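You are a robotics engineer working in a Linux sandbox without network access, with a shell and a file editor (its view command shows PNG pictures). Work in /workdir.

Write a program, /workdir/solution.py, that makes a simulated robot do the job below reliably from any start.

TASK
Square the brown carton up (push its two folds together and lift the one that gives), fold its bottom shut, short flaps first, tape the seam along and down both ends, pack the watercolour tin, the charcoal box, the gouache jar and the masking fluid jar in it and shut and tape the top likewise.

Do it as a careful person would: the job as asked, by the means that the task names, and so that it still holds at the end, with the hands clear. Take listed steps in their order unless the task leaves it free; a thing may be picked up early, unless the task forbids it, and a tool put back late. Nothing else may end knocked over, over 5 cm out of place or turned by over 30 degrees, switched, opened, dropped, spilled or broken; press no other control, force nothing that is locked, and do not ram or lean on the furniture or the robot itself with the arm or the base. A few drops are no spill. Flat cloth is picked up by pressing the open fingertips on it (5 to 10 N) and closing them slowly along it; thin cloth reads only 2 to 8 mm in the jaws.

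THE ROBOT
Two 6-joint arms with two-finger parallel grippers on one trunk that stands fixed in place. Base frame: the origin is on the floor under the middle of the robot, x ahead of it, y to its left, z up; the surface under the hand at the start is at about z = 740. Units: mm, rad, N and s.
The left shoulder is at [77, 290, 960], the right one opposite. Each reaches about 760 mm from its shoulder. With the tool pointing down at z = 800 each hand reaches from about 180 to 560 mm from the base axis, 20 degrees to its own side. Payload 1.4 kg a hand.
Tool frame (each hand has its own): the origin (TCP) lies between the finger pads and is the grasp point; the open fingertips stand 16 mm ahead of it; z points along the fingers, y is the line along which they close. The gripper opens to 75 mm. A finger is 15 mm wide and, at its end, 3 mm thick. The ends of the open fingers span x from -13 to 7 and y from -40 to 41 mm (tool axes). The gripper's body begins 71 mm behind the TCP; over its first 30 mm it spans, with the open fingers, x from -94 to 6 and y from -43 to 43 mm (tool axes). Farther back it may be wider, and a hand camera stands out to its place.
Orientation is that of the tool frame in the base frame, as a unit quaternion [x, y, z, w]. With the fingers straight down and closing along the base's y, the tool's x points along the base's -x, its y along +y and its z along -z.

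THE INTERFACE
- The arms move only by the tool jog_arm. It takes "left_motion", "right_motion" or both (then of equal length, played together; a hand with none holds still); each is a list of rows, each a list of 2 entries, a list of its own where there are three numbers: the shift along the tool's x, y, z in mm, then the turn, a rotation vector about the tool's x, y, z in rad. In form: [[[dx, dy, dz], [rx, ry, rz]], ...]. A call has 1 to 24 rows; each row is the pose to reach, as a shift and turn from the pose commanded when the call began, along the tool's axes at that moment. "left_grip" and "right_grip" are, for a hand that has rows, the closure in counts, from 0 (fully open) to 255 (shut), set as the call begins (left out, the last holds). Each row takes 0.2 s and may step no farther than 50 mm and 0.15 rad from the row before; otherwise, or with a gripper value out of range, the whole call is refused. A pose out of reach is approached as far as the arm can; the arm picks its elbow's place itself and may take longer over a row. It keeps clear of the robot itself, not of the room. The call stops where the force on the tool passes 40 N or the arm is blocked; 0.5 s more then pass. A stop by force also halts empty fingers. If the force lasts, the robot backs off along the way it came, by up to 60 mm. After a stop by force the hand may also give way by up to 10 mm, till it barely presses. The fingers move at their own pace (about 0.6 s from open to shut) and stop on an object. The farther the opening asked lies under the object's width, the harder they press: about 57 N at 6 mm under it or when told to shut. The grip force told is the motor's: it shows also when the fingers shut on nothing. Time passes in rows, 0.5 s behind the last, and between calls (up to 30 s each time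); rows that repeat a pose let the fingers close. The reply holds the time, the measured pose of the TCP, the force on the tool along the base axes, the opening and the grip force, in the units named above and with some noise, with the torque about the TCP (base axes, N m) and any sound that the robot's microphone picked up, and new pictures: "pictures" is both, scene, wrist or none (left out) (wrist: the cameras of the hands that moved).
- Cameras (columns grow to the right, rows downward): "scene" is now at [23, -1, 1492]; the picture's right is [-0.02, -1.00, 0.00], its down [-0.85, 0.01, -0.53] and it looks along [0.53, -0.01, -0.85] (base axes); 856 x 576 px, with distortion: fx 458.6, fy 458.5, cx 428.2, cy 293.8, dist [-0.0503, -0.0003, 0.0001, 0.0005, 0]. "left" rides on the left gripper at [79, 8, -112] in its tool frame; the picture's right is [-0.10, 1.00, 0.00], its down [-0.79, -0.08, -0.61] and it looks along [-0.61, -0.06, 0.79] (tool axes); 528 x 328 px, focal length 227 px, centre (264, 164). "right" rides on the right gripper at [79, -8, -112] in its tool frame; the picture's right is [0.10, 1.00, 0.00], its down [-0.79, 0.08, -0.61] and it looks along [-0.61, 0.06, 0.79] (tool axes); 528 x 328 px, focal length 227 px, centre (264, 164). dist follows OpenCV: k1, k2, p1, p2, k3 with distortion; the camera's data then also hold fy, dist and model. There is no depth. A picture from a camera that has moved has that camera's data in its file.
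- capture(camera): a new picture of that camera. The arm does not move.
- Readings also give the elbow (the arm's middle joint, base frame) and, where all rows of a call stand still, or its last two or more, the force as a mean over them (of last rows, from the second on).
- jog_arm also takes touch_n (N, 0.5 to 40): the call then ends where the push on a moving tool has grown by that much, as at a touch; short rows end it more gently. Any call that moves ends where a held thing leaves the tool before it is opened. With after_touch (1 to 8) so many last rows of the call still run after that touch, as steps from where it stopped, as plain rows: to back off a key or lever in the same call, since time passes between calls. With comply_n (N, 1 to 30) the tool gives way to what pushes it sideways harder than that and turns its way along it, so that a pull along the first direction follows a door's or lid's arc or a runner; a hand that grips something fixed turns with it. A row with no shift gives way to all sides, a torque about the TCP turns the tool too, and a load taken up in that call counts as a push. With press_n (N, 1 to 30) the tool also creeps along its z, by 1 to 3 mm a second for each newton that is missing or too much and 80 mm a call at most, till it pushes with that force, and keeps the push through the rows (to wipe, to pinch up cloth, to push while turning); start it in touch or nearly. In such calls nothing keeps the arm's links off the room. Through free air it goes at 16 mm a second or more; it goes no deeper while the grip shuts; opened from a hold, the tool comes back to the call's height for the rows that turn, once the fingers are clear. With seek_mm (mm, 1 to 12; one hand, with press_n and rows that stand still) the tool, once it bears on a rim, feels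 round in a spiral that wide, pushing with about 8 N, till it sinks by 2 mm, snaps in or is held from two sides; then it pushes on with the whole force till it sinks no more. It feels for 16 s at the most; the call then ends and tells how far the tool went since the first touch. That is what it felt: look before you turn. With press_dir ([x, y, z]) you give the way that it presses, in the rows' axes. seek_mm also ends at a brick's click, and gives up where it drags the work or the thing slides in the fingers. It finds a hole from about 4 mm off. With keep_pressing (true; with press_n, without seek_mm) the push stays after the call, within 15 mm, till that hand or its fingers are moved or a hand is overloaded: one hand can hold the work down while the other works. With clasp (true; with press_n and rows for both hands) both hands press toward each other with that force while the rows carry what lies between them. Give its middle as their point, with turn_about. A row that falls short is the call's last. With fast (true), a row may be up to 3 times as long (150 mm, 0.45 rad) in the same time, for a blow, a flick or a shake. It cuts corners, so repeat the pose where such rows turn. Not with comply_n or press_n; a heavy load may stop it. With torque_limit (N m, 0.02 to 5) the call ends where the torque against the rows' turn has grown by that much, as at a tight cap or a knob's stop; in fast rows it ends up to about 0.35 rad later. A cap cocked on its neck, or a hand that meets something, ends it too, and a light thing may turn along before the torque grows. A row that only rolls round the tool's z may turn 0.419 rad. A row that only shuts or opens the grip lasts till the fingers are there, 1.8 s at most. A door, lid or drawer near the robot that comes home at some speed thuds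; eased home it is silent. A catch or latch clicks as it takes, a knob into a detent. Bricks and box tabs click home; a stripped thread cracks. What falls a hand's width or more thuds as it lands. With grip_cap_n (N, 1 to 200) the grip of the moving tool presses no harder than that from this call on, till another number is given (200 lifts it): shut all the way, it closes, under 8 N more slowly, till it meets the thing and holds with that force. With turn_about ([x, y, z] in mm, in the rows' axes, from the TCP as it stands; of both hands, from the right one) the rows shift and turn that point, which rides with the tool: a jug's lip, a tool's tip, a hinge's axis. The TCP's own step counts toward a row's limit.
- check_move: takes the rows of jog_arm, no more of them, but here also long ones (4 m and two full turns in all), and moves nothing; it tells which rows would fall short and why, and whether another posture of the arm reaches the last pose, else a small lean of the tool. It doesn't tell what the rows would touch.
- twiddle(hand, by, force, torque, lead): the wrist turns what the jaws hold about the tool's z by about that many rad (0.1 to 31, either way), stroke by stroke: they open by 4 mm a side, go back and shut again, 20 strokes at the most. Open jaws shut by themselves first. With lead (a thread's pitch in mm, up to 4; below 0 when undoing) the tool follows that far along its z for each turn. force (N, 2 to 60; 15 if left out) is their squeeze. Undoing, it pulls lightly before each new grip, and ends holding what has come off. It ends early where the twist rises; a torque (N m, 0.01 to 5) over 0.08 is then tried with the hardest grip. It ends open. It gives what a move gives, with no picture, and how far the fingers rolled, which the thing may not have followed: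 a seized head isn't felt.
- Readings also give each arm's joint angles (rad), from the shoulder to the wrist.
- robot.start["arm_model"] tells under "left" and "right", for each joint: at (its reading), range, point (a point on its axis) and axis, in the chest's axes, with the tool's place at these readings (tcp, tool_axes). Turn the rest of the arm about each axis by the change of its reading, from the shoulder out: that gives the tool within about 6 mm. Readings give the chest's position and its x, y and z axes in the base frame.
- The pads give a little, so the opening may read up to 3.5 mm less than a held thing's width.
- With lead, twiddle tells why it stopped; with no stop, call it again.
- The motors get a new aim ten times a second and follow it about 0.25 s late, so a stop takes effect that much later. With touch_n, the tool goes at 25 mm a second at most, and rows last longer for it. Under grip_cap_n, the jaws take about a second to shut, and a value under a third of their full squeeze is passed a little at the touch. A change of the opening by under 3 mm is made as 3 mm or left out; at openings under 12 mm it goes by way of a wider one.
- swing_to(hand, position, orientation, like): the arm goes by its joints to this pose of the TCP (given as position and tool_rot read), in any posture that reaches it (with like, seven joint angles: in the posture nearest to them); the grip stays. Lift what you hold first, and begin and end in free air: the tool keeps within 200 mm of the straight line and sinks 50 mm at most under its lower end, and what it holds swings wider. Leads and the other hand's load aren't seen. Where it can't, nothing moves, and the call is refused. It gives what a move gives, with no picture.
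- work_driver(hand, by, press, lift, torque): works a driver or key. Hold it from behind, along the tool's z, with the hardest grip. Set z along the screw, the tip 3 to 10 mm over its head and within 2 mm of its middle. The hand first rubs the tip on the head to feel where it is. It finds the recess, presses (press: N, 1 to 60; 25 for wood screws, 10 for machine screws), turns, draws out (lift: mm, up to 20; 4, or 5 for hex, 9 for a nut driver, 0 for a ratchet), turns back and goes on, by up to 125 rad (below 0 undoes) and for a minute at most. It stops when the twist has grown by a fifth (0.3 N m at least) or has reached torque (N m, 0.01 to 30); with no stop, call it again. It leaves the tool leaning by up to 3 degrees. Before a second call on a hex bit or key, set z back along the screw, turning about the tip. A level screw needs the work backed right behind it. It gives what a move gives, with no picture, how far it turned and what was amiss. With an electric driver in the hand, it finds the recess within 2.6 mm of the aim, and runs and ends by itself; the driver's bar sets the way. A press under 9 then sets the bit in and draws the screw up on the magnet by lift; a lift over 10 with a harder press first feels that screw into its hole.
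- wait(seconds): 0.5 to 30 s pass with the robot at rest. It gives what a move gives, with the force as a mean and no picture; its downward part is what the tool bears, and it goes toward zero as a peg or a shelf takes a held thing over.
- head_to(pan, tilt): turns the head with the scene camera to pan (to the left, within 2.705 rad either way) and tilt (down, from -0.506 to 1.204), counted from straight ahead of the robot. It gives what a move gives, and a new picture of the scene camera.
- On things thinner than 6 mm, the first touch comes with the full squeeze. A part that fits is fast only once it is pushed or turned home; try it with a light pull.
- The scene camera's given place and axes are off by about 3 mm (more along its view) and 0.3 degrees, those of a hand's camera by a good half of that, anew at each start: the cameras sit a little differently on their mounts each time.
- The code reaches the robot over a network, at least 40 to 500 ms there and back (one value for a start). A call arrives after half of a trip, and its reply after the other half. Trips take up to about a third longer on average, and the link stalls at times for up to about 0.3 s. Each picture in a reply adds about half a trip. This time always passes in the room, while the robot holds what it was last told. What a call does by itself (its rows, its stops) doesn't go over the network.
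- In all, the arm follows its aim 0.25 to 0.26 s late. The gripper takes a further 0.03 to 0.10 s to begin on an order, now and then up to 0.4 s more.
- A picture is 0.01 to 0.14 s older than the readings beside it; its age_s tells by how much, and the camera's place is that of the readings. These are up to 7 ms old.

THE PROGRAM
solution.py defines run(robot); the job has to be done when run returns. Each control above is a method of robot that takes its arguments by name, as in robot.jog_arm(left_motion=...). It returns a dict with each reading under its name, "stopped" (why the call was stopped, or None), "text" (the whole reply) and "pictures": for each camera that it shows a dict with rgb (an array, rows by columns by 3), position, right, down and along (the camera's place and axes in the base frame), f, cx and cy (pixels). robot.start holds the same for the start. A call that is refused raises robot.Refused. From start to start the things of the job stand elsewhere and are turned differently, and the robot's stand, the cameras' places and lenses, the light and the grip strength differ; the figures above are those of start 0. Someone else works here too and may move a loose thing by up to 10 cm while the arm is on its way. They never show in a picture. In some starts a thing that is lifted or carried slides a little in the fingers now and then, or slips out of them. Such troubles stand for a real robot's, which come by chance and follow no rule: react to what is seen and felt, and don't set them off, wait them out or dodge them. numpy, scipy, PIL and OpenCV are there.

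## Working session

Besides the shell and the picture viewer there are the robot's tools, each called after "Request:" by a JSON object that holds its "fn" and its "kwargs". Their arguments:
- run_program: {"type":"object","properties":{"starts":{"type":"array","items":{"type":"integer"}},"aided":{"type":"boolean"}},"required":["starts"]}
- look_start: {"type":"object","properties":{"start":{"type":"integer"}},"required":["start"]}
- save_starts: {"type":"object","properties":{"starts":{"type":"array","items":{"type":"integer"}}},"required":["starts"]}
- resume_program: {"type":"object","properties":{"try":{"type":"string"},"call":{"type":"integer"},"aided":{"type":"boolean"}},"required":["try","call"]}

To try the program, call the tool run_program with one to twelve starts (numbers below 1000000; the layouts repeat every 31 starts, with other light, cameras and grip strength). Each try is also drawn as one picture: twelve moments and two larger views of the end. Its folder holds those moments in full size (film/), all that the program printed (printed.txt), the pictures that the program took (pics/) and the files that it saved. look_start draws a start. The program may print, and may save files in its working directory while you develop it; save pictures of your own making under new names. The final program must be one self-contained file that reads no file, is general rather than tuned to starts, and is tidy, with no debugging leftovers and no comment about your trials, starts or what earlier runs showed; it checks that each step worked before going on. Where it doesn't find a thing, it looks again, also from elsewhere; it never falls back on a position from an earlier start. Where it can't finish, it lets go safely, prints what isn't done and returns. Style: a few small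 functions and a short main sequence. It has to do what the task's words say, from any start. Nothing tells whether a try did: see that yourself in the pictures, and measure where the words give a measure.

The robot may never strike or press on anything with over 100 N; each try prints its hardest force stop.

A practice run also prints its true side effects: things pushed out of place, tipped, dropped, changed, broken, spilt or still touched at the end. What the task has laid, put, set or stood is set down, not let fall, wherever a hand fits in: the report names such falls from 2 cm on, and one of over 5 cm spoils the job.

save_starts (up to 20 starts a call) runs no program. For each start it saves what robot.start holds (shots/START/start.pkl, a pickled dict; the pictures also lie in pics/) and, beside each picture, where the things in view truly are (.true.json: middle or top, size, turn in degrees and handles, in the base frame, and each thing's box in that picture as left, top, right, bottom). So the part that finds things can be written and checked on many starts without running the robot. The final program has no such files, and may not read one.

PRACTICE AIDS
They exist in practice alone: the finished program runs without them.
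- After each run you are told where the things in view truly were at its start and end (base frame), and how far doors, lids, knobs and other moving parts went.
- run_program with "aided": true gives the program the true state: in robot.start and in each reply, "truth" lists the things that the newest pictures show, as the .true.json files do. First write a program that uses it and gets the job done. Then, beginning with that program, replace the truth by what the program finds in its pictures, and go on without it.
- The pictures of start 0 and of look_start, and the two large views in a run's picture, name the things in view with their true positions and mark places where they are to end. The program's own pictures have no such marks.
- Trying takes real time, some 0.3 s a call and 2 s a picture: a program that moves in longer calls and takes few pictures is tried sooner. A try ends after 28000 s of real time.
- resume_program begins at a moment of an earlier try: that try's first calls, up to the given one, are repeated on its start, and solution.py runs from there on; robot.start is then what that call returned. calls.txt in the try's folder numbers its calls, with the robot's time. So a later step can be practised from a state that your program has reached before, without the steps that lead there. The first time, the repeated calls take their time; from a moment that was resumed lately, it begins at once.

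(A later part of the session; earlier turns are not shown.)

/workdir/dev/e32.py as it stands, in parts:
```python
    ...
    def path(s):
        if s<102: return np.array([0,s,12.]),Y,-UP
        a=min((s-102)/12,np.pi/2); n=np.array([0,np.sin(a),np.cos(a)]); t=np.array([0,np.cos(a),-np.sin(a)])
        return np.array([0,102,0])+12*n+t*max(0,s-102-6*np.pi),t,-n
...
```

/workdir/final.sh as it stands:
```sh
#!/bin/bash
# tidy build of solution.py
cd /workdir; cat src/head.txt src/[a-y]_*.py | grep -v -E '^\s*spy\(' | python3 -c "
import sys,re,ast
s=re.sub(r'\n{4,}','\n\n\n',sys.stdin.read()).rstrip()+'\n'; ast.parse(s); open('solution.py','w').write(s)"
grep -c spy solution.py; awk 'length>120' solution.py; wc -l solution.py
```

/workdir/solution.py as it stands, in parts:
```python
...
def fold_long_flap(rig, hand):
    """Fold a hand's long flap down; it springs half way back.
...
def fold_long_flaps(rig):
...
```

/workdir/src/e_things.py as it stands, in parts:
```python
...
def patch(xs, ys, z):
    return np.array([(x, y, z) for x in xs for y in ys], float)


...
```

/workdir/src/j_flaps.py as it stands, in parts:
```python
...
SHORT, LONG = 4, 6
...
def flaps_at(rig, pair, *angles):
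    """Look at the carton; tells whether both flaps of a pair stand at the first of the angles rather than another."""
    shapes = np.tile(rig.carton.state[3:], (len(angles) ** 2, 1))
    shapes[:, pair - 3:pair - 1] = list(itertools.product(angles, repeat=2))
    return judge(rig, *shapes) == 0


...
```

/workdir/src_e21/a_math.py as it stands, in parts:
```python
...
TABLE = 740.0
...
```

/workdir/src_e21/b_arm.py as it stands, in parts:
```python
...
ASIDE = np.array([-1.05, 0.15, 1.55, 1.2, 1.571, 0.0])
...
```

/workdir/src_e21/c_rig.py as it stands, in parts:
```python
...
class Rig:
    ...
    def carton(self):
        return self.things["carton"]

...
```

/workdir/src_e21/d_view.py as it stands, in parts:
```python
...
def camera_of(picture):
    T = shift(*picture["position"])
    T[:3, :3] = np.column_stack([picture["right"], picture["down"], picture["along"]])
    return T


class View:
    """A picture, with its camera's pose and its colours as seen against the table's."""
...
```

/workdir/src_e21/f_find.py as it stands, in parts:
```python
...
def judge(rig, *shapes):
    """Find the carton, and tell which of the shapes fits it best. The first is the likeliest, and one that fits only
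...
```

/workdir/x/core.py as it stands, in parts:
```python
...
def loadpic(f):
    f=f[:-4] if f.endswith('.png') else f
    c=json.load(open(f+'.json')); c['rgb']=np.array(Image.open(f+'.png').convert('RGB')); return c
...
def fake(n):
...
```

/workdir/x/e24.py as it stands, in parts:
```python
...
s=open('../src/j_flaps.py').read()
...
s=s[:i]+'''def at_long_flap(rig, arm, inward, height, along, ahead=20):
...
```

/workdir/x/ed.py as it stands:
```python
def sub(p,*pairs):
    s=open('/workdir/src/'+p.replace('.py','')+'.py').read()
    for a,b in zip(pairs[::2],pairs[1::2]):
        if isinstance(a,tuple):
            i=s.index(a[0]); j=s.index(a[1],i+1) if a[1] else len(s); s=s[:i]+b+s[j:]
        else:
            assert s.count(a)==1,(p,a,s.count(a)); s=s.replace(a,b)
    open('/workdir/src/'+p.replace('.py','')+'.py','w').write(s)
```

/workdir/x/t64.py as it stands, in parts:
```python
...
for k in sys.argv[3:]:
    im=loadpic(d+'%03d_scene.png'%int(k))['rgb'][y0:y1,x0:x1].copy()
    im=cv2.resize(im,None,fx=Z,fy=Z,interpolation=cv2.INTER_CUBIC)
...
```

View /workdir/x/a.png

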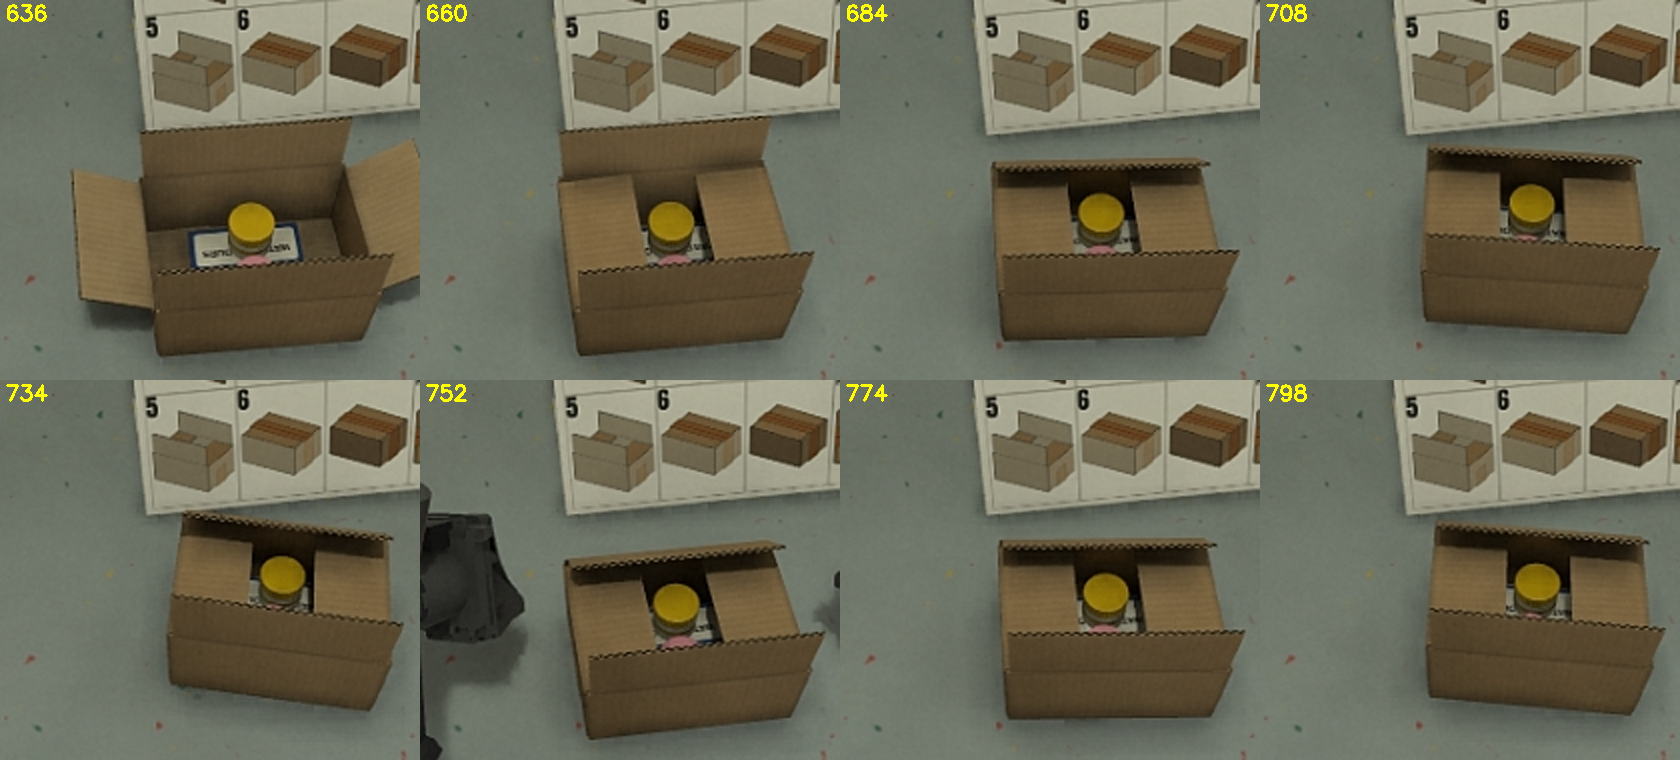

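```bash
cd /workdir/x; grep -n -A16 "^def fake" core.py | cut -c1-200; cat > t91.py <<'EOF'
import core,sys,glob,os,time
from core import *
np.set_printoptions(precision=0,suppress=True,linewidth=170)
def go(n):
    d='../runs/096_start%d/pics/'%n
    names={}
    for f in glob.glob(d+'*.png'):
        k,c=os.path.basename(f)[:-4].split('_'); names[int(k)]=c
    tr=[k for k in sorted(names) if names[k]=='left' and names.get(k+1)=='right' and names.get(k+2)=='scene']
    sc=[k for k in sorted(names) if names[k]=='scene']
    if n==1029: ks=[661,685,709,735,775,799]
    else:
        ks=[]
        for a,b in zip(tr,tr[1:]):
            if 15<=b-a<=18 and not any(a+2<k<b for k in names):
                ks+=[max(k for k in sc if k<a),min(k for k in sc if k>b+2)]
    rig=fake(n%31); rig.stand_aside=lambda:None
    for a in rig.arms: a.q=a.want=ASIDE.copy()
    for k in ks:
        pic=loadpic(d+'%03d_scene.png'%k)
        table=patch(range(380,600,10),range(-400,-280,10),TABLE)
        rig.table_colours=[]
        view=View(pic,camera_of(pic),rig.arms,table,rig.table_colours); rig.look=lambda arm=None:view
        t=3 if k>520 else 1
        rig.known={'carton'}; rig.carton.state=np.array([420,-90,0,88,92,92,0,0,t],float)
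        try:
            judge(rig,(88,92,92,22,22,t)); flaps_at(rig,LONG,0,22,48)
            core._print(n,k,rig.carton.state,flush=True)
        except Exception as e: core._print(n,k,'ERR',repr(e)[:80],flush=True)
for n in sys.argv[1:]: go(int(n))
EOF
(timeout 100 python3 t91.py 1029 1023 1025 1027 > t91a.txt 2>&1 &) ; timeout 100 python3 t91.py 1022 1032 1030 1033 > t91b.txt 2>&1; sleep 1; cat t91a.txt t91b.txt | cut -c1-160
```

```text
47:def fake(n):
48-    st=pickle.load(open(f'/workdir/shots/{n}/start.pkl','rb')); tr=pickle.load(open('/workdir/x/lay.pkl','rb'))[n]
49-    class Ro: start=st
50-    rig=Rig(Ro()); fx,ly=tr['edges']; rig.front=50*round(fx/50); rig.left_edge=50*round(ly/50)
51-    if n in (6,15,17,20,27): rig.front,rig.left_edge={6:(250,250),15:(200,150),17:(250,200),20:(250,150),27:(350,350)}[n]
52-    tr.setdefault('gun',[rig.front+220,rig.left_edge-790,10]); tr['tape gun']=tr['gun']
53-    for k,t in rig.things.items(): t.state[:3]=tr[k]; rig.known.add(k)
54-    l=tr.get('leaflet',[rig.front+480,tr['carton'][1],0]); sheet_=spot(*l)@shift(-96)
55-    rig.fixed+=[Box(sheet_@Ry(29.5),(-4,200),(-215,215),(-10,310)),Box(np.eye(4),(rig.front+85,1200),(-1500,rig.left_edge-960),(0,930))]
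56-    rig.fixed[1].span[0,1]=180
57-    for a in rig.arms: a.q=ASIDE.copy(); a.anchor(); a.rest()
58-    rig.back=at(sheet_,patch([0],(-210,210),0))[:,0].min()
59-    rig.work=spot(max(410,rig.front+70),np.clip(rig.gun.state[1]+420,-125,-40))
60-    return rig
61-def mkview(rig,pic,cam,arm):
62-    table=patch(range(380,600,10),range(-650,130,10),TABLE); bare=np.min([b.distance(table) for b in rig.boxes()[1:]],0)>25
63-    return View(pic,cam,rig.arms,table[bare],(arm or rig).table_colours)
   judge 0.79 408,-90,1,93,92,92,22,22,3
   judge 1.00 407,-90,1,93,92,92,0,0,3
   judge 0.95 407,-90,1,93,92,92,0,22,3
   judge 0.92 407,-90,1,93,92,92,0,48,3
   judge 0.84 408,-90,1,93,92,92,22,0,3
   judge 0.79 408,-90,1,93,92,92,22,22,3
   judge 0.76 408,-90,1,93,92,92,22,48,3
   judge 0.74 408,-90,1,93,92,92,48,0,3
   judge 0.68 408,-90,1,93,92,92,48,22,3
   judge 0.66 408,-90,1,93,92,92,48,48,3
1029 661 [407. -90.   1.  93.  92.  92.   0.   0.   3.]
   judge 0.76 417,-100,-3,93,92,92,22,22,3
   judge 0.77 417,-100,-3,93,92,92,0,0,3
   judge 0.74 417,-100,-3,94,92,92,0,22,3
   judge 0.71 417,-100,-3,93,92,92,0,48,3
   judge 0.80 417,-100,-3,93,92,92,22,0,3
   judge 0.76 417,-100,-3,94,92,92,22,22,3
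   judge 0.74 417,-100,-3,93,92,92,22,48,3
   judge 0.99 416,-100,-3,93,92,92,48,0,3
   judge 0.94 416,-100,-3,94,92,92,48,22,3
   judge 0.92 416,-100,-3,93,92,92,48,48,3
1029 685 [ 416. -100.   -3.   93.   92.   92.   48.    0.    3.]
   judge 0.76 428,-110,-9,93,92,92,22,22,3
   judge 0.77 428,-110,-9,93,92,92,0,0,3
   judge 0.74 428,-110,-9,93,92,92,0,22,3
   judge 0.71 428,-110,-9,93,92,92,0,48,3
   judge 0.80 428,-110,-9,93,92,92,22,0,3
   judge 0.76 428,-110,-9,93,92,92,22,22,3
   judge 0.73 428,-110,-9,93,92,92,22,48,3
   judge 1.00 427,-109,-9,93,92,92,48,0,3
   judge 0.96 427,-110,-9,93,92,92,48,22,3
   judge 0.94 427,-110,-9,93,92,92,48,48,3
1029 709 [ 427. -109.   -9.   93.   92.   92.   48.    0.    3.]
   judge 0.77 438,-120,-13,93,92,92,22,22,3
   judge 0.78 438,-120,-13,93,92,92,0,0,3
   judge 0.75 438,-120,-13,93,92,92,0,22,3
   judge 0.72 438,-120,-13,93,92,92,0,48,3
   judge 0.81 438,-120,-13,93,92,92,22,0,3
   judge 0.78 438,-120,-13,93,92,92,22,22,3
   judge 0.74 438,-120,-13,93,92,92,22,48,3
   judge 1.00 436,-120,-13,93,92,92,48,0,3
   judge 0.98 436,-120,-13,93,92,92,48,22,3
   judge 0.94 436,-120,-13,93,92,92,48,48,3
1029 735 [ 436. -120.  -13.   93.   92.   92.   48.    0.    3.]
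   judge 0.77 417,-105,-4,94,92,92,22,22,3
   judge 0.80 417,-105,-4,94,92,92,0,0,3
   judge 0.75 417,-105,-4,94,92,92,0,22,3
   judge 0.72 417,-105,-4,94,92,92,0,48,3
   judge 0.82 417,-105,-4,94,92,92,22,0,3
   judge 0.77 417,-105,-4,94,92,92,22,22,3
   judge 0.74 417,-105,-4,94,92,92,22,48,3
   judge 0.99 416,-105,-4,93,92,92,48,0,3
   judge 0.94 416,-105,-4,94,92,92,48,22,3
   judge 0.92 416,-105,-4,93,92,92,48,48,3
1029 775 [ 416. -105.   -4.   93.   92.   92.   48.    0.    3.]
   judge 0.76 429,-116,-10,93,92,92,22,22,3
   judge 0.78 429,-116,-10,93,92,92,0,0,3
   judge 0.74 429,-116,-10,93,92,92,0,22,3
   judge 0.71 429,-116,-10,93,92,92,0,48,3
   judge 0.80 429,-116,-10,93,92,92,22,0,3
   judge 0.76 429,-116,-10,93,92,92,22,22,3
   judge 0.73 429,-116,-10,93,92,92,22,48,3
   judge 1.00 428,-115,-10,93,92,92,48,0,3
   judge 0.96 428,-116,-10,93,92,92,48,22,3
   judge 0.94 428,-116,-10,93,92,92,48,48,3
1029 799 [ 428. -115.  -10.   93.   92.   92.   48.    0.    3.]
   judge 0.65 409,-95,8,86,92,92,22,22,1
   judge 0.95 407,-95,9,85,92,92,0,0,1
   judge 0.87 408,-95,9,86,92,92,0,22,1
   judge 0.84 408,-95,9,85,92,92,0,48,1
   judge 0.72 409,-95,8,86,92,92,22,0,1
   judge 0.65 409,-95,8,86,92,92,22,22,1
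   judge 0.64 409,-95,8,86,92,92,22,48,1
   judge 0.00 409,-95,8,86,92,92,48,0,1
   judge 0.00 409,-95,8,86,92,92,48,22,1
   judge 0.00 409,-95,8,86,92,92,48,48,1
1023 257 [407. -95.   9.  85.  92.  92.   0.   0.   1.]
   judge 0.66 411,-100,-3,87,92,92,22,22,1
   judge 0.66 411,-100,-3,87,92,92,0,0,1
   judge 0.63 411,-100,-3,87,92,92,0,22,1
   judge 0.70 411,-99,-3,87,92,92,0,48,1
   judge 0.69 411,-100,-3,87,92,92,22,0,1
   judge 0.66 411,-100,-3,87,92,92,22,22,1
   judge 0.73 411,-99,-3,87,92,92,22,48,1
   judge 0.83 406,-99,-2,86,92,92,48,0,1
   judge 0.79 406,-99,-2,85,92,92,48,22,1
   judge 0.80 406,-98,-2,85,92,92,48,48,1
1023 294 [406. -99.  -2.  86.  92.  92.  48.   0.   1.]
   judge 0.77 401,-92,1,92,92,92,22,22,3
   judge 0.81 400,-91,1,91,92,92,0,0,3
   judge 0.78 400,-92,1,92,92,92,0,22,3
   judge 0.75 400,-92,1,92,92,92,0,48,3
   judge 0.80 401,-91,1,91,92,92,22,0,3
   judge 0.77 401,-92,1,92,92,92,22,22,3
   judge 0.74 401,-92,1,92,92,92,22,48,3
   judge 0.71 400,-92,1,91,92,92,48,0,3
   judge 0.68 401,-92,1,92,92,92,48,22,3
   judge 0.66 401,-92,1,91,92,92,48,48,3
1023 719 [400. -91.   1.  91.  92.  92.   0.   0.   3.]
   judge 0.69 403,-94,-2,91,92,92,22,22,3
   judge 0.66 403,-94,-2,91,92,92,0,0,3
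   judge 0.67 403,-94,-2,91,92,92,0,22,3
   judge 0.75 403,-94,-2,91,92,92,0,48,3
   judge 0.69 403,-94,-2,91,92,92,22,0,3
   judge 0.69 403,-94,-2,91,92,92,22,22,3
   judge 0.77 403,-94,-2,91,92,92,22,48,3
   judge 0.78 402,-94,-2,91,92,92,48,0,3
   judge 0.77 402,-94,-2,91,92,92,48,22,3
   judge 0.86 402,-93,-2,90,92,92,48,48,3
1023 755 [402. -93.  -2.  90.  92.  92.  48.  48.   3.]
   judge 0.72 424,-129,1,88,92,92,22,22,1
   judge 0.95 424,-128,1,88,92,92,0,0,1
   judge 0.91 424,-129,1,88,92,92,0,22,1
   judge 0.87 424,-129,1,88,92,92,0,48,1
   judge 0.79 423,-128,1,88,92,92,22,0,1
   judge 0.72 424,-129,1,88,92,92,22,22,1
   judge 0.70 424,-129,1,88,92,92,22,48,1
   judge 0.67 423,-128,1,88,92,92,48,0,1
   judge 0.00 424,-129,1,88,92,92,48,22,1
   judge 0.00 424,-129,1,88,92,92,48,48,1
1025 177 [ 424. -128.    1.   88.   92.   92.    0.    0.    1.]
   judge 0.73 429,-133,-8,89,92,92,22,22,1
   judge 0.69 429,-133,-8,89,92,92,0,0,1
   judge 0.72 429,-133,-8,89,92,92,0,22,1
   judge 0.78 429,-133,-8,89,92,92,0,48,1
   judge 0.70 429,-133,-8,89,92,92,22,0,1
   judge 0.73 429,-133,-8,89,92,92,22,22,1
   judge 0.80 429,-133,-8,89,92,92,22,48,1
   judge 0.88 428,-133,-8,89,92,92,48,0,1
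   judge 0.91 428,-133,-8,89,92,92,48,22,1
   judge 0.97 428,-133,-8,89,92,92,48,48,1
1025 215 [ 428. -133.   -8.   89.   92.   92.   48.   48.    1.]
   judge 0.76 416,-124,1,93,92,92,22,22,3
   judge 0.98 416,-124,1,93,92,92,0,0,3
   judge 0.92 416,-124,1,93,92,92,0,22,3
   judge 0.91 416,-124,1,93,92,92,0,48,3
   judge 0.81 416,-124,1,93,92,92,22,0,3
   judge 0.76 416,-124,1,93,92,92,22,22,3
   judge 0.74 416,-124,1,93,92,92,22,48,3
   judge 0.71 416,-124,1,93,92,92,48,0,3
   judge 0.66 416,-124,1,93,92,92,48,22,3
   judge 0.64 416,-124,1,93,92,92,48,48,3
1025 655 [ 416. -124.    1.   93.   92.   92.    0.    0.    3.]
   judge 0.73 416,-125,-2,93,92,92,22,22,3
   judge 0.69 416,-125,-2,93,92,92,0,0,3
   judge 0.71 416,-125,-2,93,92,92,0,22,3
   judge 0.77 416,-125,-2,93,92,92,0,48,3
   judge 0.71 416,-125,-2,93,92,92,22,0,3
   judge 0.74 416,-125,-2,93,92,92,22,22,3
   judge 0.80 416,-125,-2,93,92,92,22,48,3
   judge 0.91 416,-125,-2,93,92,92,48,0,3
   judge 0.94 416,-125,-2,93,92,92,48,22,3
   judge 1.00 415,-125,-2,93,92,92,48,48,3
1025 691 [ 415. -125.   -2.   93.   92.   92.   48.   48.    3.]
   judge 0.75 419,-124,-2,90,92,92,22,22,1
   judge 0.92 416,-123,-1,88,92,92,0,0,1
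   judge 0.88 416,-124,-1,88,92,92,0,22,1
   judge 0.86 416,-124,0,88,92,92,0,48,1
   judge 0.70 430,-124,-12,98,92,92,22,0,1
   judge 0.73 419,-124,-2,90,92,92,22,22,1
   judge 0.71 419,-124,-2,90,92,92,22,48,1
   judge 0.68 419,-123,-2,90,92,92,48,0,1
   judge 0.63 419,-124,-2,90,92,92,48,22,1
   judge 0.00 419,-124,-2,90,92,92,48,48,1
1027 209 [ 416. -123.   -1.   88.   92.   92.    0.    0.    1.]
   judge 0.70 435,-127,12,87,92,92,22,22,1
   judge 0.97 435,-126,12,87,92,92,0,0,1
   judge 0.93 435,-127,12,87,92,92,0,22,1
   judge 0.91 435,-127,12,87,92,92,0,48,1
   judge 0.76 434,-126,12,87,92,92,22,0,1
   judge 0.70 435,-127,12,87,92,92,22,22,1
   judge 0.68 435,-127,12,87,92,92,22,48,1
   judge 0.00 435,-127,12,87,92,92,48,0,1
   judge 0.00 435,-127,12,87,92,92,48,22,1
   judge 0.00 435,-127,12,87,92,92,48,48,1
1022 186 [ 435. -126.   12.   87.   92.   92.    0.    0.    1.]
   judge 0.77 474,-88,-19,88,92,92,22,22,1
   judge 0.67 474,-88,-19,88,92,92,0,0,1
   judge 0.74 474,-88,-19,88,92,92,0,22,1
   judge 0.73 473,-87,-19,87,92,92,0,48,1
   judge 0.69 474,-88,-19,88,92,92,22,0,1
   judge 0.77 474,-88,-19,88,92,92,22,22,1
   judge 0.75 473,-87,-19,87,92,92,22,48,1
   judge 0.91 473,-87,-19,88,92,92,48,0,1
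   judge 0.98 473,-87,-19,88,92,92,48,22,1
   judge 0.96 473,-87,-19,88,92,92,48,48,1
1022 227 [473. -87. -19.  88.  92.  92.  48.  22.   1.]
   judge 0.77 418,-125,1,90,92,92,22,22,3
   judge 1.00 418,-125,1,91,92,92,0,0,3
   judge 0.96 418,-125,1,91,92,92,0,22,3
   judge 0.91 418,-125,1,91,92,92,0,48,3
   judge 0.82 418,-125,1,90,92,92,22,0,3
   judge 0.77 418,-125,1,90,92,92,22,22,3
   judge 0.73 418,-125,1,90,92,92,22,48,3
   judge 0.71 418,-125,1,90,92,92,48,0,3
   judge 0.66 418,-125,1,91,92,92,48,22,3
   judge 0.63 418,-125,1,90,92,92,48,48,3
1022 971 [ 418. -125.    1.   91.   92.   92.    0.    0.    3.]
   judge 0.74 416,-126,-1,90,92,92,22,22,3
   judge 0.68 417,-126,-1,90,92,92,0,0,3
   judge 0.71 416,-126,-1,90,92,92,0,22,3
   judge 0.76 416,-126,-1,90,92,92,0,48,3
   judge 0.71 417,-126,-1,90,92,92,22,0,3
   judge 0.74 416,-126,-1,90,92,92,22,22,3
   judge 0.80 416,-126,-1,90,92,92,22,48,3
   judge 0.91 416,-126,-1,90,92,92,48,0,3
   judge 0.93 416,-126,-1,90,92,92,48,22,3
   judge 1.00 416,-126,-1,90,92,92,48,48,3
1022 1007 [ 416. -126.   -1.   90.   92.   92.   48.   48.    3.]
   judge 0.79 410,-41,1,93,92,92,22,22,3
   judge 0.98 409,-41,0,93,92,92,0,0,3
   judge 0.96 409,-41,0,93,92,92,0,22,3
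   judge 0.92 409,-41,1,93,92,92,0,48,3
   judge 0.81 410,-41,0,93,92,92,22,0,3
   judge 0.79 410,-41,0,93,92,92,22,22,3
   judge 0.75 410,-41,1,93,92,92,22,48,3
   judge 0.72 410,-41,0,93,92,92,48,0,3
   judge 0.70 410,-41,0,93,92,92,48,22,3
   judge 0.66 410,-41,0,93,92,92,48,48,3
1032 671 [409. -41.   0.  93.  92.  92.   0.   0.   3.]
   judge 0.00 420,-90,0,88,92,92,22,22,3
1032 693 ERR AttributeError("'Ro' object has no attribute 'Refused'")
   judge 0.72 423,-129,2,88,92,92,22,22,1
   judge 0.98 423,-129,2,88,92,92,0,0,1
   judge 0.93 423,-129,2,88,92,92,0,22,1
   judge 0.91 423,-129,2,88,92,92,0,48,1
   judge 0.78 423,-129,2,88,92,92,22,0,1
   judge 0.72 424,-129,2,88,92,92,22,22,1
   judge 0.70 424,-129,2,88,92,92,22,48,1
   judge 0.66 423,-129,2,88,92,92,48,0,1
   judge 0.00 423,-129,2,88,92,92,48,22,1
   judge 0.00 423,-129,2,88,92,92,48,48,1
1030 196 [ 423. -129.    2.   88.   92.   92.    0.    0.    1.]
   judge 0.70 426,-134,-8,87,92,92,22,22,1
   judge 0.67 426,-134,-8,87,92,92,0,0,1
   judge 0.67 426,-134,-8,87,92,92,0,22,1
   judge 0.74 426,-134,-8,87,92,92,0,48,1
   judge 0.69 426,-134,-8,87,92,92,22,0,1
   judge 0.70 426,-134,-8,87,92,92,22,22,1
   judge 0.77 426,-134,-8,87,92,92,22,48,1
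   judge 0.93 423,-133,-7,87,92,92,48,0,1
   judge 0.95 423,-133,-7,87,92,92,48,22,1
   judge 1.00 423,-133,-7,87,92,92,48,48,1
1030 234 [ 423. -133.   -7.   87.   92.   92.   48.   48.    1.]
   judge 0.75 408,-122,1,93,92,92,22,22,3
   judge 0.98 408,-122,1,93,92,92,0,0,3
   judge 0.95 408,-122,2,93,92,92,0,22,3
   judge 0.93 408,-122,2,93,92,92,0,48,3
   judge 0.80 408,-122,1,93,92,92,22,0,3
   judge 0.76 408,-122,1,93,92,92,22,22,3
   judge 0.74 408,-122,1,93,92,92,22,48,3
   judge 0.69 408,-122,1,93,92,92,48,0,3
   judge 0.66 408,-122,1,93,92,92,48,22,3
   judge 0.64 408,-122,1,93,92,92,48,48,3
1030 679 [ 408. -122.    1.   93.   92.   92.    0.    0.    3.]
   judge 0.73 409,-123,-2,93,92,92,22,22,3
   judge 0.69 409,-123,-2,93,92,92,0,0,3
   judge 0.71 409,-123,-2,93,92,92,0,22,3
   judge 0.76 409,-123,-2,93,92,92,0,48,3
   judge 0.71 409,-123,-2,93,92,92,22,0,3
   judge 0.73 409,-123,-2,93,92,92,22,22,3
   judge 0.79 409,-123,-2,93,92,92,22,48,3
   judge 0.92 408,-123,-2,93,92,92,48,0,3
   judge 0.95 408,-122,-2,93,92,92,48,22,3
   judge 0.99 408,-122,-2,93,92,92,48,48,3
1030 715 [ 408. -122.   -2.   93.   92.   92.   48.   48.    3.]
   judge 0.75 416,-105,0,88,92,92,22,22,1
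   judge 0.86 416,-105,0,87,92,92,0,0,1
   judge 0.81 416,-105,0,88,92,92,0,22,1
   judge 0.78 416,-105,1,87,92,92,0,48,1
   judge 0.79 416,-105,0,88,92,92,22,0,1
   judge 0.75 416,-105,0,88,92,92,22,22,1
   judge 0.72 416,-105,0,88,92,92,22,48,1
   judge 0.67 416,-105,0,88,92,92,48,0,1
   judge 0.65 416,-105,0,88,92,92,48,22,1
   judge 0.00 416,-105,0,88,92,92,48,48,1
1033 154 [ 416. -105.    0.   87.   92.   92.    0.    0.    1.]
   judge 0.71 415,-116,-9,88,92,92,22,22,1
   judge 0.72 415,-116,-9,88,92,92,0,0,1
   judge 0.71 415,-116,-9,88,92,92,0,22,1
   judge 0.77 414,-116,-9,88,92,92,0,48,1
   judge 0.72 415,-116,-9,88,92,92,22,0,1
   judge 0.71 415,-116,-9,88,92,92,22,22,1
   judge 0.77 414,-116,-9,88,92,92,22,48,1
   judge 0.94 411,-115,-8,88,92,92,48,0,1
   judge 0.93 411,-115,-8,88,92,92,48,22,1
   judge 0.97 411,-115,-8,88,92,92,48,48,1
1033 192 [ 411. -115.   -8.   88.   92.   92.   48.   48.    1.]
   judge 0.77 408,-99,-1,92,92,92,22,22,3
   judge 0.99 407,-99,-1,92,92,92,0,0,3
   judge 0.95 407,-99,-1,92,92,92,0,22,3
   judge 0.92 407,-99,-1,92,92,92,0,48,3
   judge 0.81 408,-99,-1,92,92,92,22,0,3
   judge 0.77 408,-99,-1,92,92,92,22,22,3
   judge 0.74 408,-99,-1,92,92,92,22,48,3
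   judge 0.72 408,-99,-1,92,92,92,48,0,3
   judge 0.68 408,-99,-1,92,92,92,48,22,3
   judge 0.66 408,-99,-1,92,92,92,48,48,3
1033 643 [407. -99.  -1.  92.  92.  92.   0.   0.   3.]
   judge 0.00 420,-90,0,88,92,92,22,22,3
1033 665 ERR AttributeError("'Ro' object has no attribute 'Refused'")
```

```bash
cd /workdir/x; cat > e26.py <<'EOF'
from ed import sub
sub('j_flaps', '''def fold_long_flaps(rig):
    flaps_at(rig, LONG, 0, 22, 48)
''', '''def fold_long_flaps(rig):
    """Bend each long flap that isn't seen to be bent yet."""
    flaps_at(rig, LONG, 0, 22, 48)
''')
sub('j_flaps', '''    fold_long_flap(rig, rig.right)
    fold_long_flap(rig, rig.left)
''', '''    for hand, flap in (rig.right, LONG), (rig.left, LONG + 1):
        if rig.carton.state[flap] < 48:
            fold_long_flap(rig, hand)
''')
EOF
python3 e26.py; cd ..; ./final.sh; diff solution_096.py solution.py; grep -n -A22 "^def fit" src/d_view.py | head -40; python3 -m pyflakes solution.py 2>&1 | head -5
```

```text
0
2112 solution.py
1747a1748
>     """Bend each long flap that isn't seen to be bent yet."""
1751,1752c1752,1754
<     fold_long_flap(rig, rig.right)
<     fold_long_flap(rig, rig.left)
---
>     for hand, flap in (rig.right, LONG), (rig.left, LONG + 1):
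>         if rig.carton.state[flap] < 48:
>             fold_long_flap(rig, hand)
119:def fit(scene, guess, spread, reaches, start=None):
120-    """Adjust numbers till silhouettes lie on their edges. scene(numbers) lists (view, camera, parts, colour).
121-
122-    Gives the numbers and, for each entry of the scene, how many places match and how many are in sight."""
123-    guess, spread = np.array(guess, float), np.array(spread, float)
124-    numbers, free = np.array(guess if start is None else start), np.flatnonzero(spread)
125-    for reach in reaches:
126-        matches = [edges(*entry, reach) for entry in scene(numbers)]
127-
128-        def misses(values):
129-            return [((view.project(points_at(parts, places[good]), camera) - found[good]) * places[good, 3:]).sum(1)
130-                    for (view, camera, parts, _), (places, found, good) in zip(scene(values), matches)]
131-
132-        miss = np.concatenate(misses(numbers))
133-        slopes = np.array([np.concatenate(misses(numbers + 0.01 * spread[i] * (np.arange(len(guess)) == i))) - miss
134-                           for i in free]).T / 0.01
135-        change = np.zeros(len(free))
136-        for scale in np.geomspace(reach, max(0.7, reach / 8), 6):
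137-            weighted = slopes.T * 0.25 / (1 + ((miss + slopes @ change) / scale) ** 2)
138-            change = np.linalg.solve(weighted @ slopes + np.eye(len(free)),
139-                                     -weighted @ miss - (numbers - guess)[free] / spread[free])
140-        numbers[free] += change * spread[free]
141-    return numbers, [((np.abs(m) < 2).sum(), len(match[0])) for m, match in zip(misses(numbers), matches)]
python3.13: No module named pyflakes
```

Request:
{"fn": "run_program", "kwargs": {"starts": [1029], "aided": true}}

```text
start 1029: the program ran to its end; ended at 1501 s after 825 calls; force stops 0; side effects: none; picture: runs/097_start1029/film.png
truly, at the start (base frame, mm): watercolour tin middle [308.0, 27.0, 751.0], turned -91.0 degrees; brown carton inside top [409.0, -159.0, 813.0], turned -89.0 degrees; charcoal box middle [456.0, 169.0, 753.0], turned 58.0 degrees; gouache jar middle [461.0, 6.0, 761.0], turned 9.0 degrees; masking fluid jar middle [666.0, 88.0, 761.0], turned -138.0 degrees; brown carton front bottom flap middle [368.0, -160.0, 742.0], turned to 0.0 degrees (shut 90.0, open 0.0); brown carton left bottom flap middle [371.0, -129.0, 748.0], turned to 0.0 degrees (shut 90.0, open 0.0); brown carton back bottom flap middle [369.0, -300.0, 751.0], turned to 0.0 degrees (shut 90.0, open 0.0); brown carton left wall middle [454.0, -129.0, 748.0], turned to 2.0 degrees (shut 90.0, open 0.0); brown carton back wall middle [455.0, -299.0, 751.0], turned to 178.0 degrees (shut 90.0, open 0.0); brown carton left top flap middle [536.0, -128.0, 748.0], turned to 0.0 degrees (shut 90.0, open 0.0); brown carton front top flap middle [540.0, -158.0, 742.0], turned to 0.0 degrees (shut 90.0, open 0.0); brown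 carton back top flap middle [542.0, -298.0, 751.0], turned to 0.0 degrees (shut 90.0, open 0.0); carton leaflet middle [707.0, -201.0, 873.0], turned -87.0 degrees; red tape gun middle [561.0, -521.0, 769.0], turned 2.0 degrees
truly, at the end (base frame, mm): brown carton middle [454.0, -41.0, 792.0], turned -38.0 degrees; frame side middle [372.0, -754.0, 827.0], turned -90.0 degrees; frame side middle [372.0, -821.0, 827.0], turned 90.0 degrees; wooden holder middle [372.0, -788.0, 753.0], turned -90.0 degrees; glazing sheet middle [525.0, -780.0, 808.0], turned -90.0 degrees; red tape gun middle [559.0, -527.0, 769.0], turned 1.0 degrees
truly, parts that move: brown carton front bottom flap turns from 90 (shut) to 0 (open) degrees: 0 at the start, 0 to 90.4 on the way, 90 at the end; brown carton left bottom flap turns from 90 (shut) to 0 (open) degrees: 0 at the start, 0 to 164.1 on the way, 89.7 at the end; brown carton back bottom flap turns from 90 (shut) to 0 (open) degrees: 0 at the start, 0 to 90.4 on the way, 90 at the end; brown carton left wall turns from 90 (shut) to 0 (open) degrees: 2 at the start, 2 to 135 on the way, 87.6 at the end; brown carton back wall turns from 90 (shut) to 0 (open) degrees: 178 at the start, 45 to 178 on the way, 92.4 at the end; brown carton left top flap turns from 90 (shut) to 0 (open) degrees: 0 at the start, -118.8 to 161.4 on the way, 90.2 at the end; brown carton front top flap turns from 90 (shut) to 0 (open) degrees: 0 at the start, -1.3 to 90.4 on the way, 90.3 at the end; brown carton back top flap turns from 90 (shut) to 0 (open) degrees: 0 at the start, -1.2 to 90.4 on the way, 90.1 at the end
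Trouble: a long flap doesn't go down.
Trouble: a move ended early: stopped in row 1 (right hand): the held thing left the tool; the commanded pose is now the measured one.
The carton is packed and taped.
```

```bash
cd /workdir/x; rm -f a.png; python3 - <<'EOF'
import cv2,glob,os,numpy as np
out=[]
for run in ['097_start1029']+['096_start%d'%n for n in (1022,1023,1024,1025,1026,1027,1028,1030,1031,1032,1033)]:
    d='../runs/'+run+'/pics/'
    names={int(os.path.basename(f)[:-4].split('_')[0]):os.path.basename(f)[:-4].split('_')[1] for f in glob.glob(d+'*.png')}
    k=max(k for k in names if names[k]=='left' and names.get(k+1)=='right')
    row=[cv2.resize(cv2.imread(d+'%03d_%s.png'%(j,names[j])),(300,186),interpolation=cv2.INTER_AREA) for j in (k,k+1)]
    c=np.hstack(row); cv2.putText(c,run[:3]+' '+run[-4:],(5,20),0,0.6,(0,255,255),2); out.append(c)
cv2.imwrite('a.png',np.vstack([np.hstack(out[i:i+3]) for i in (0,3,6,9)]))
EOF
```

```text
(no output)
```

View /workdir/x/a.png

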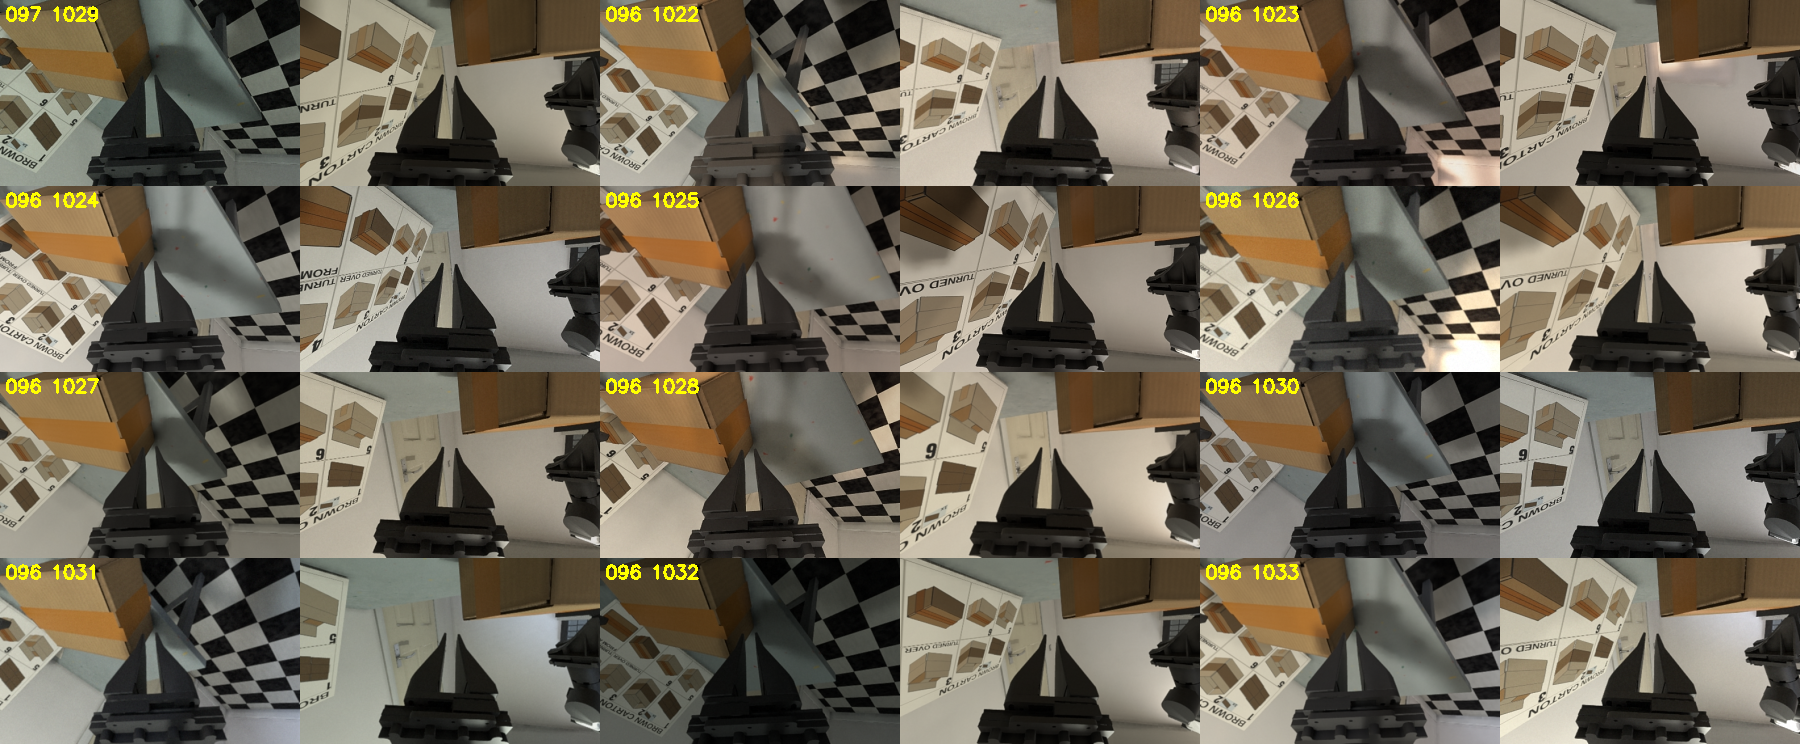

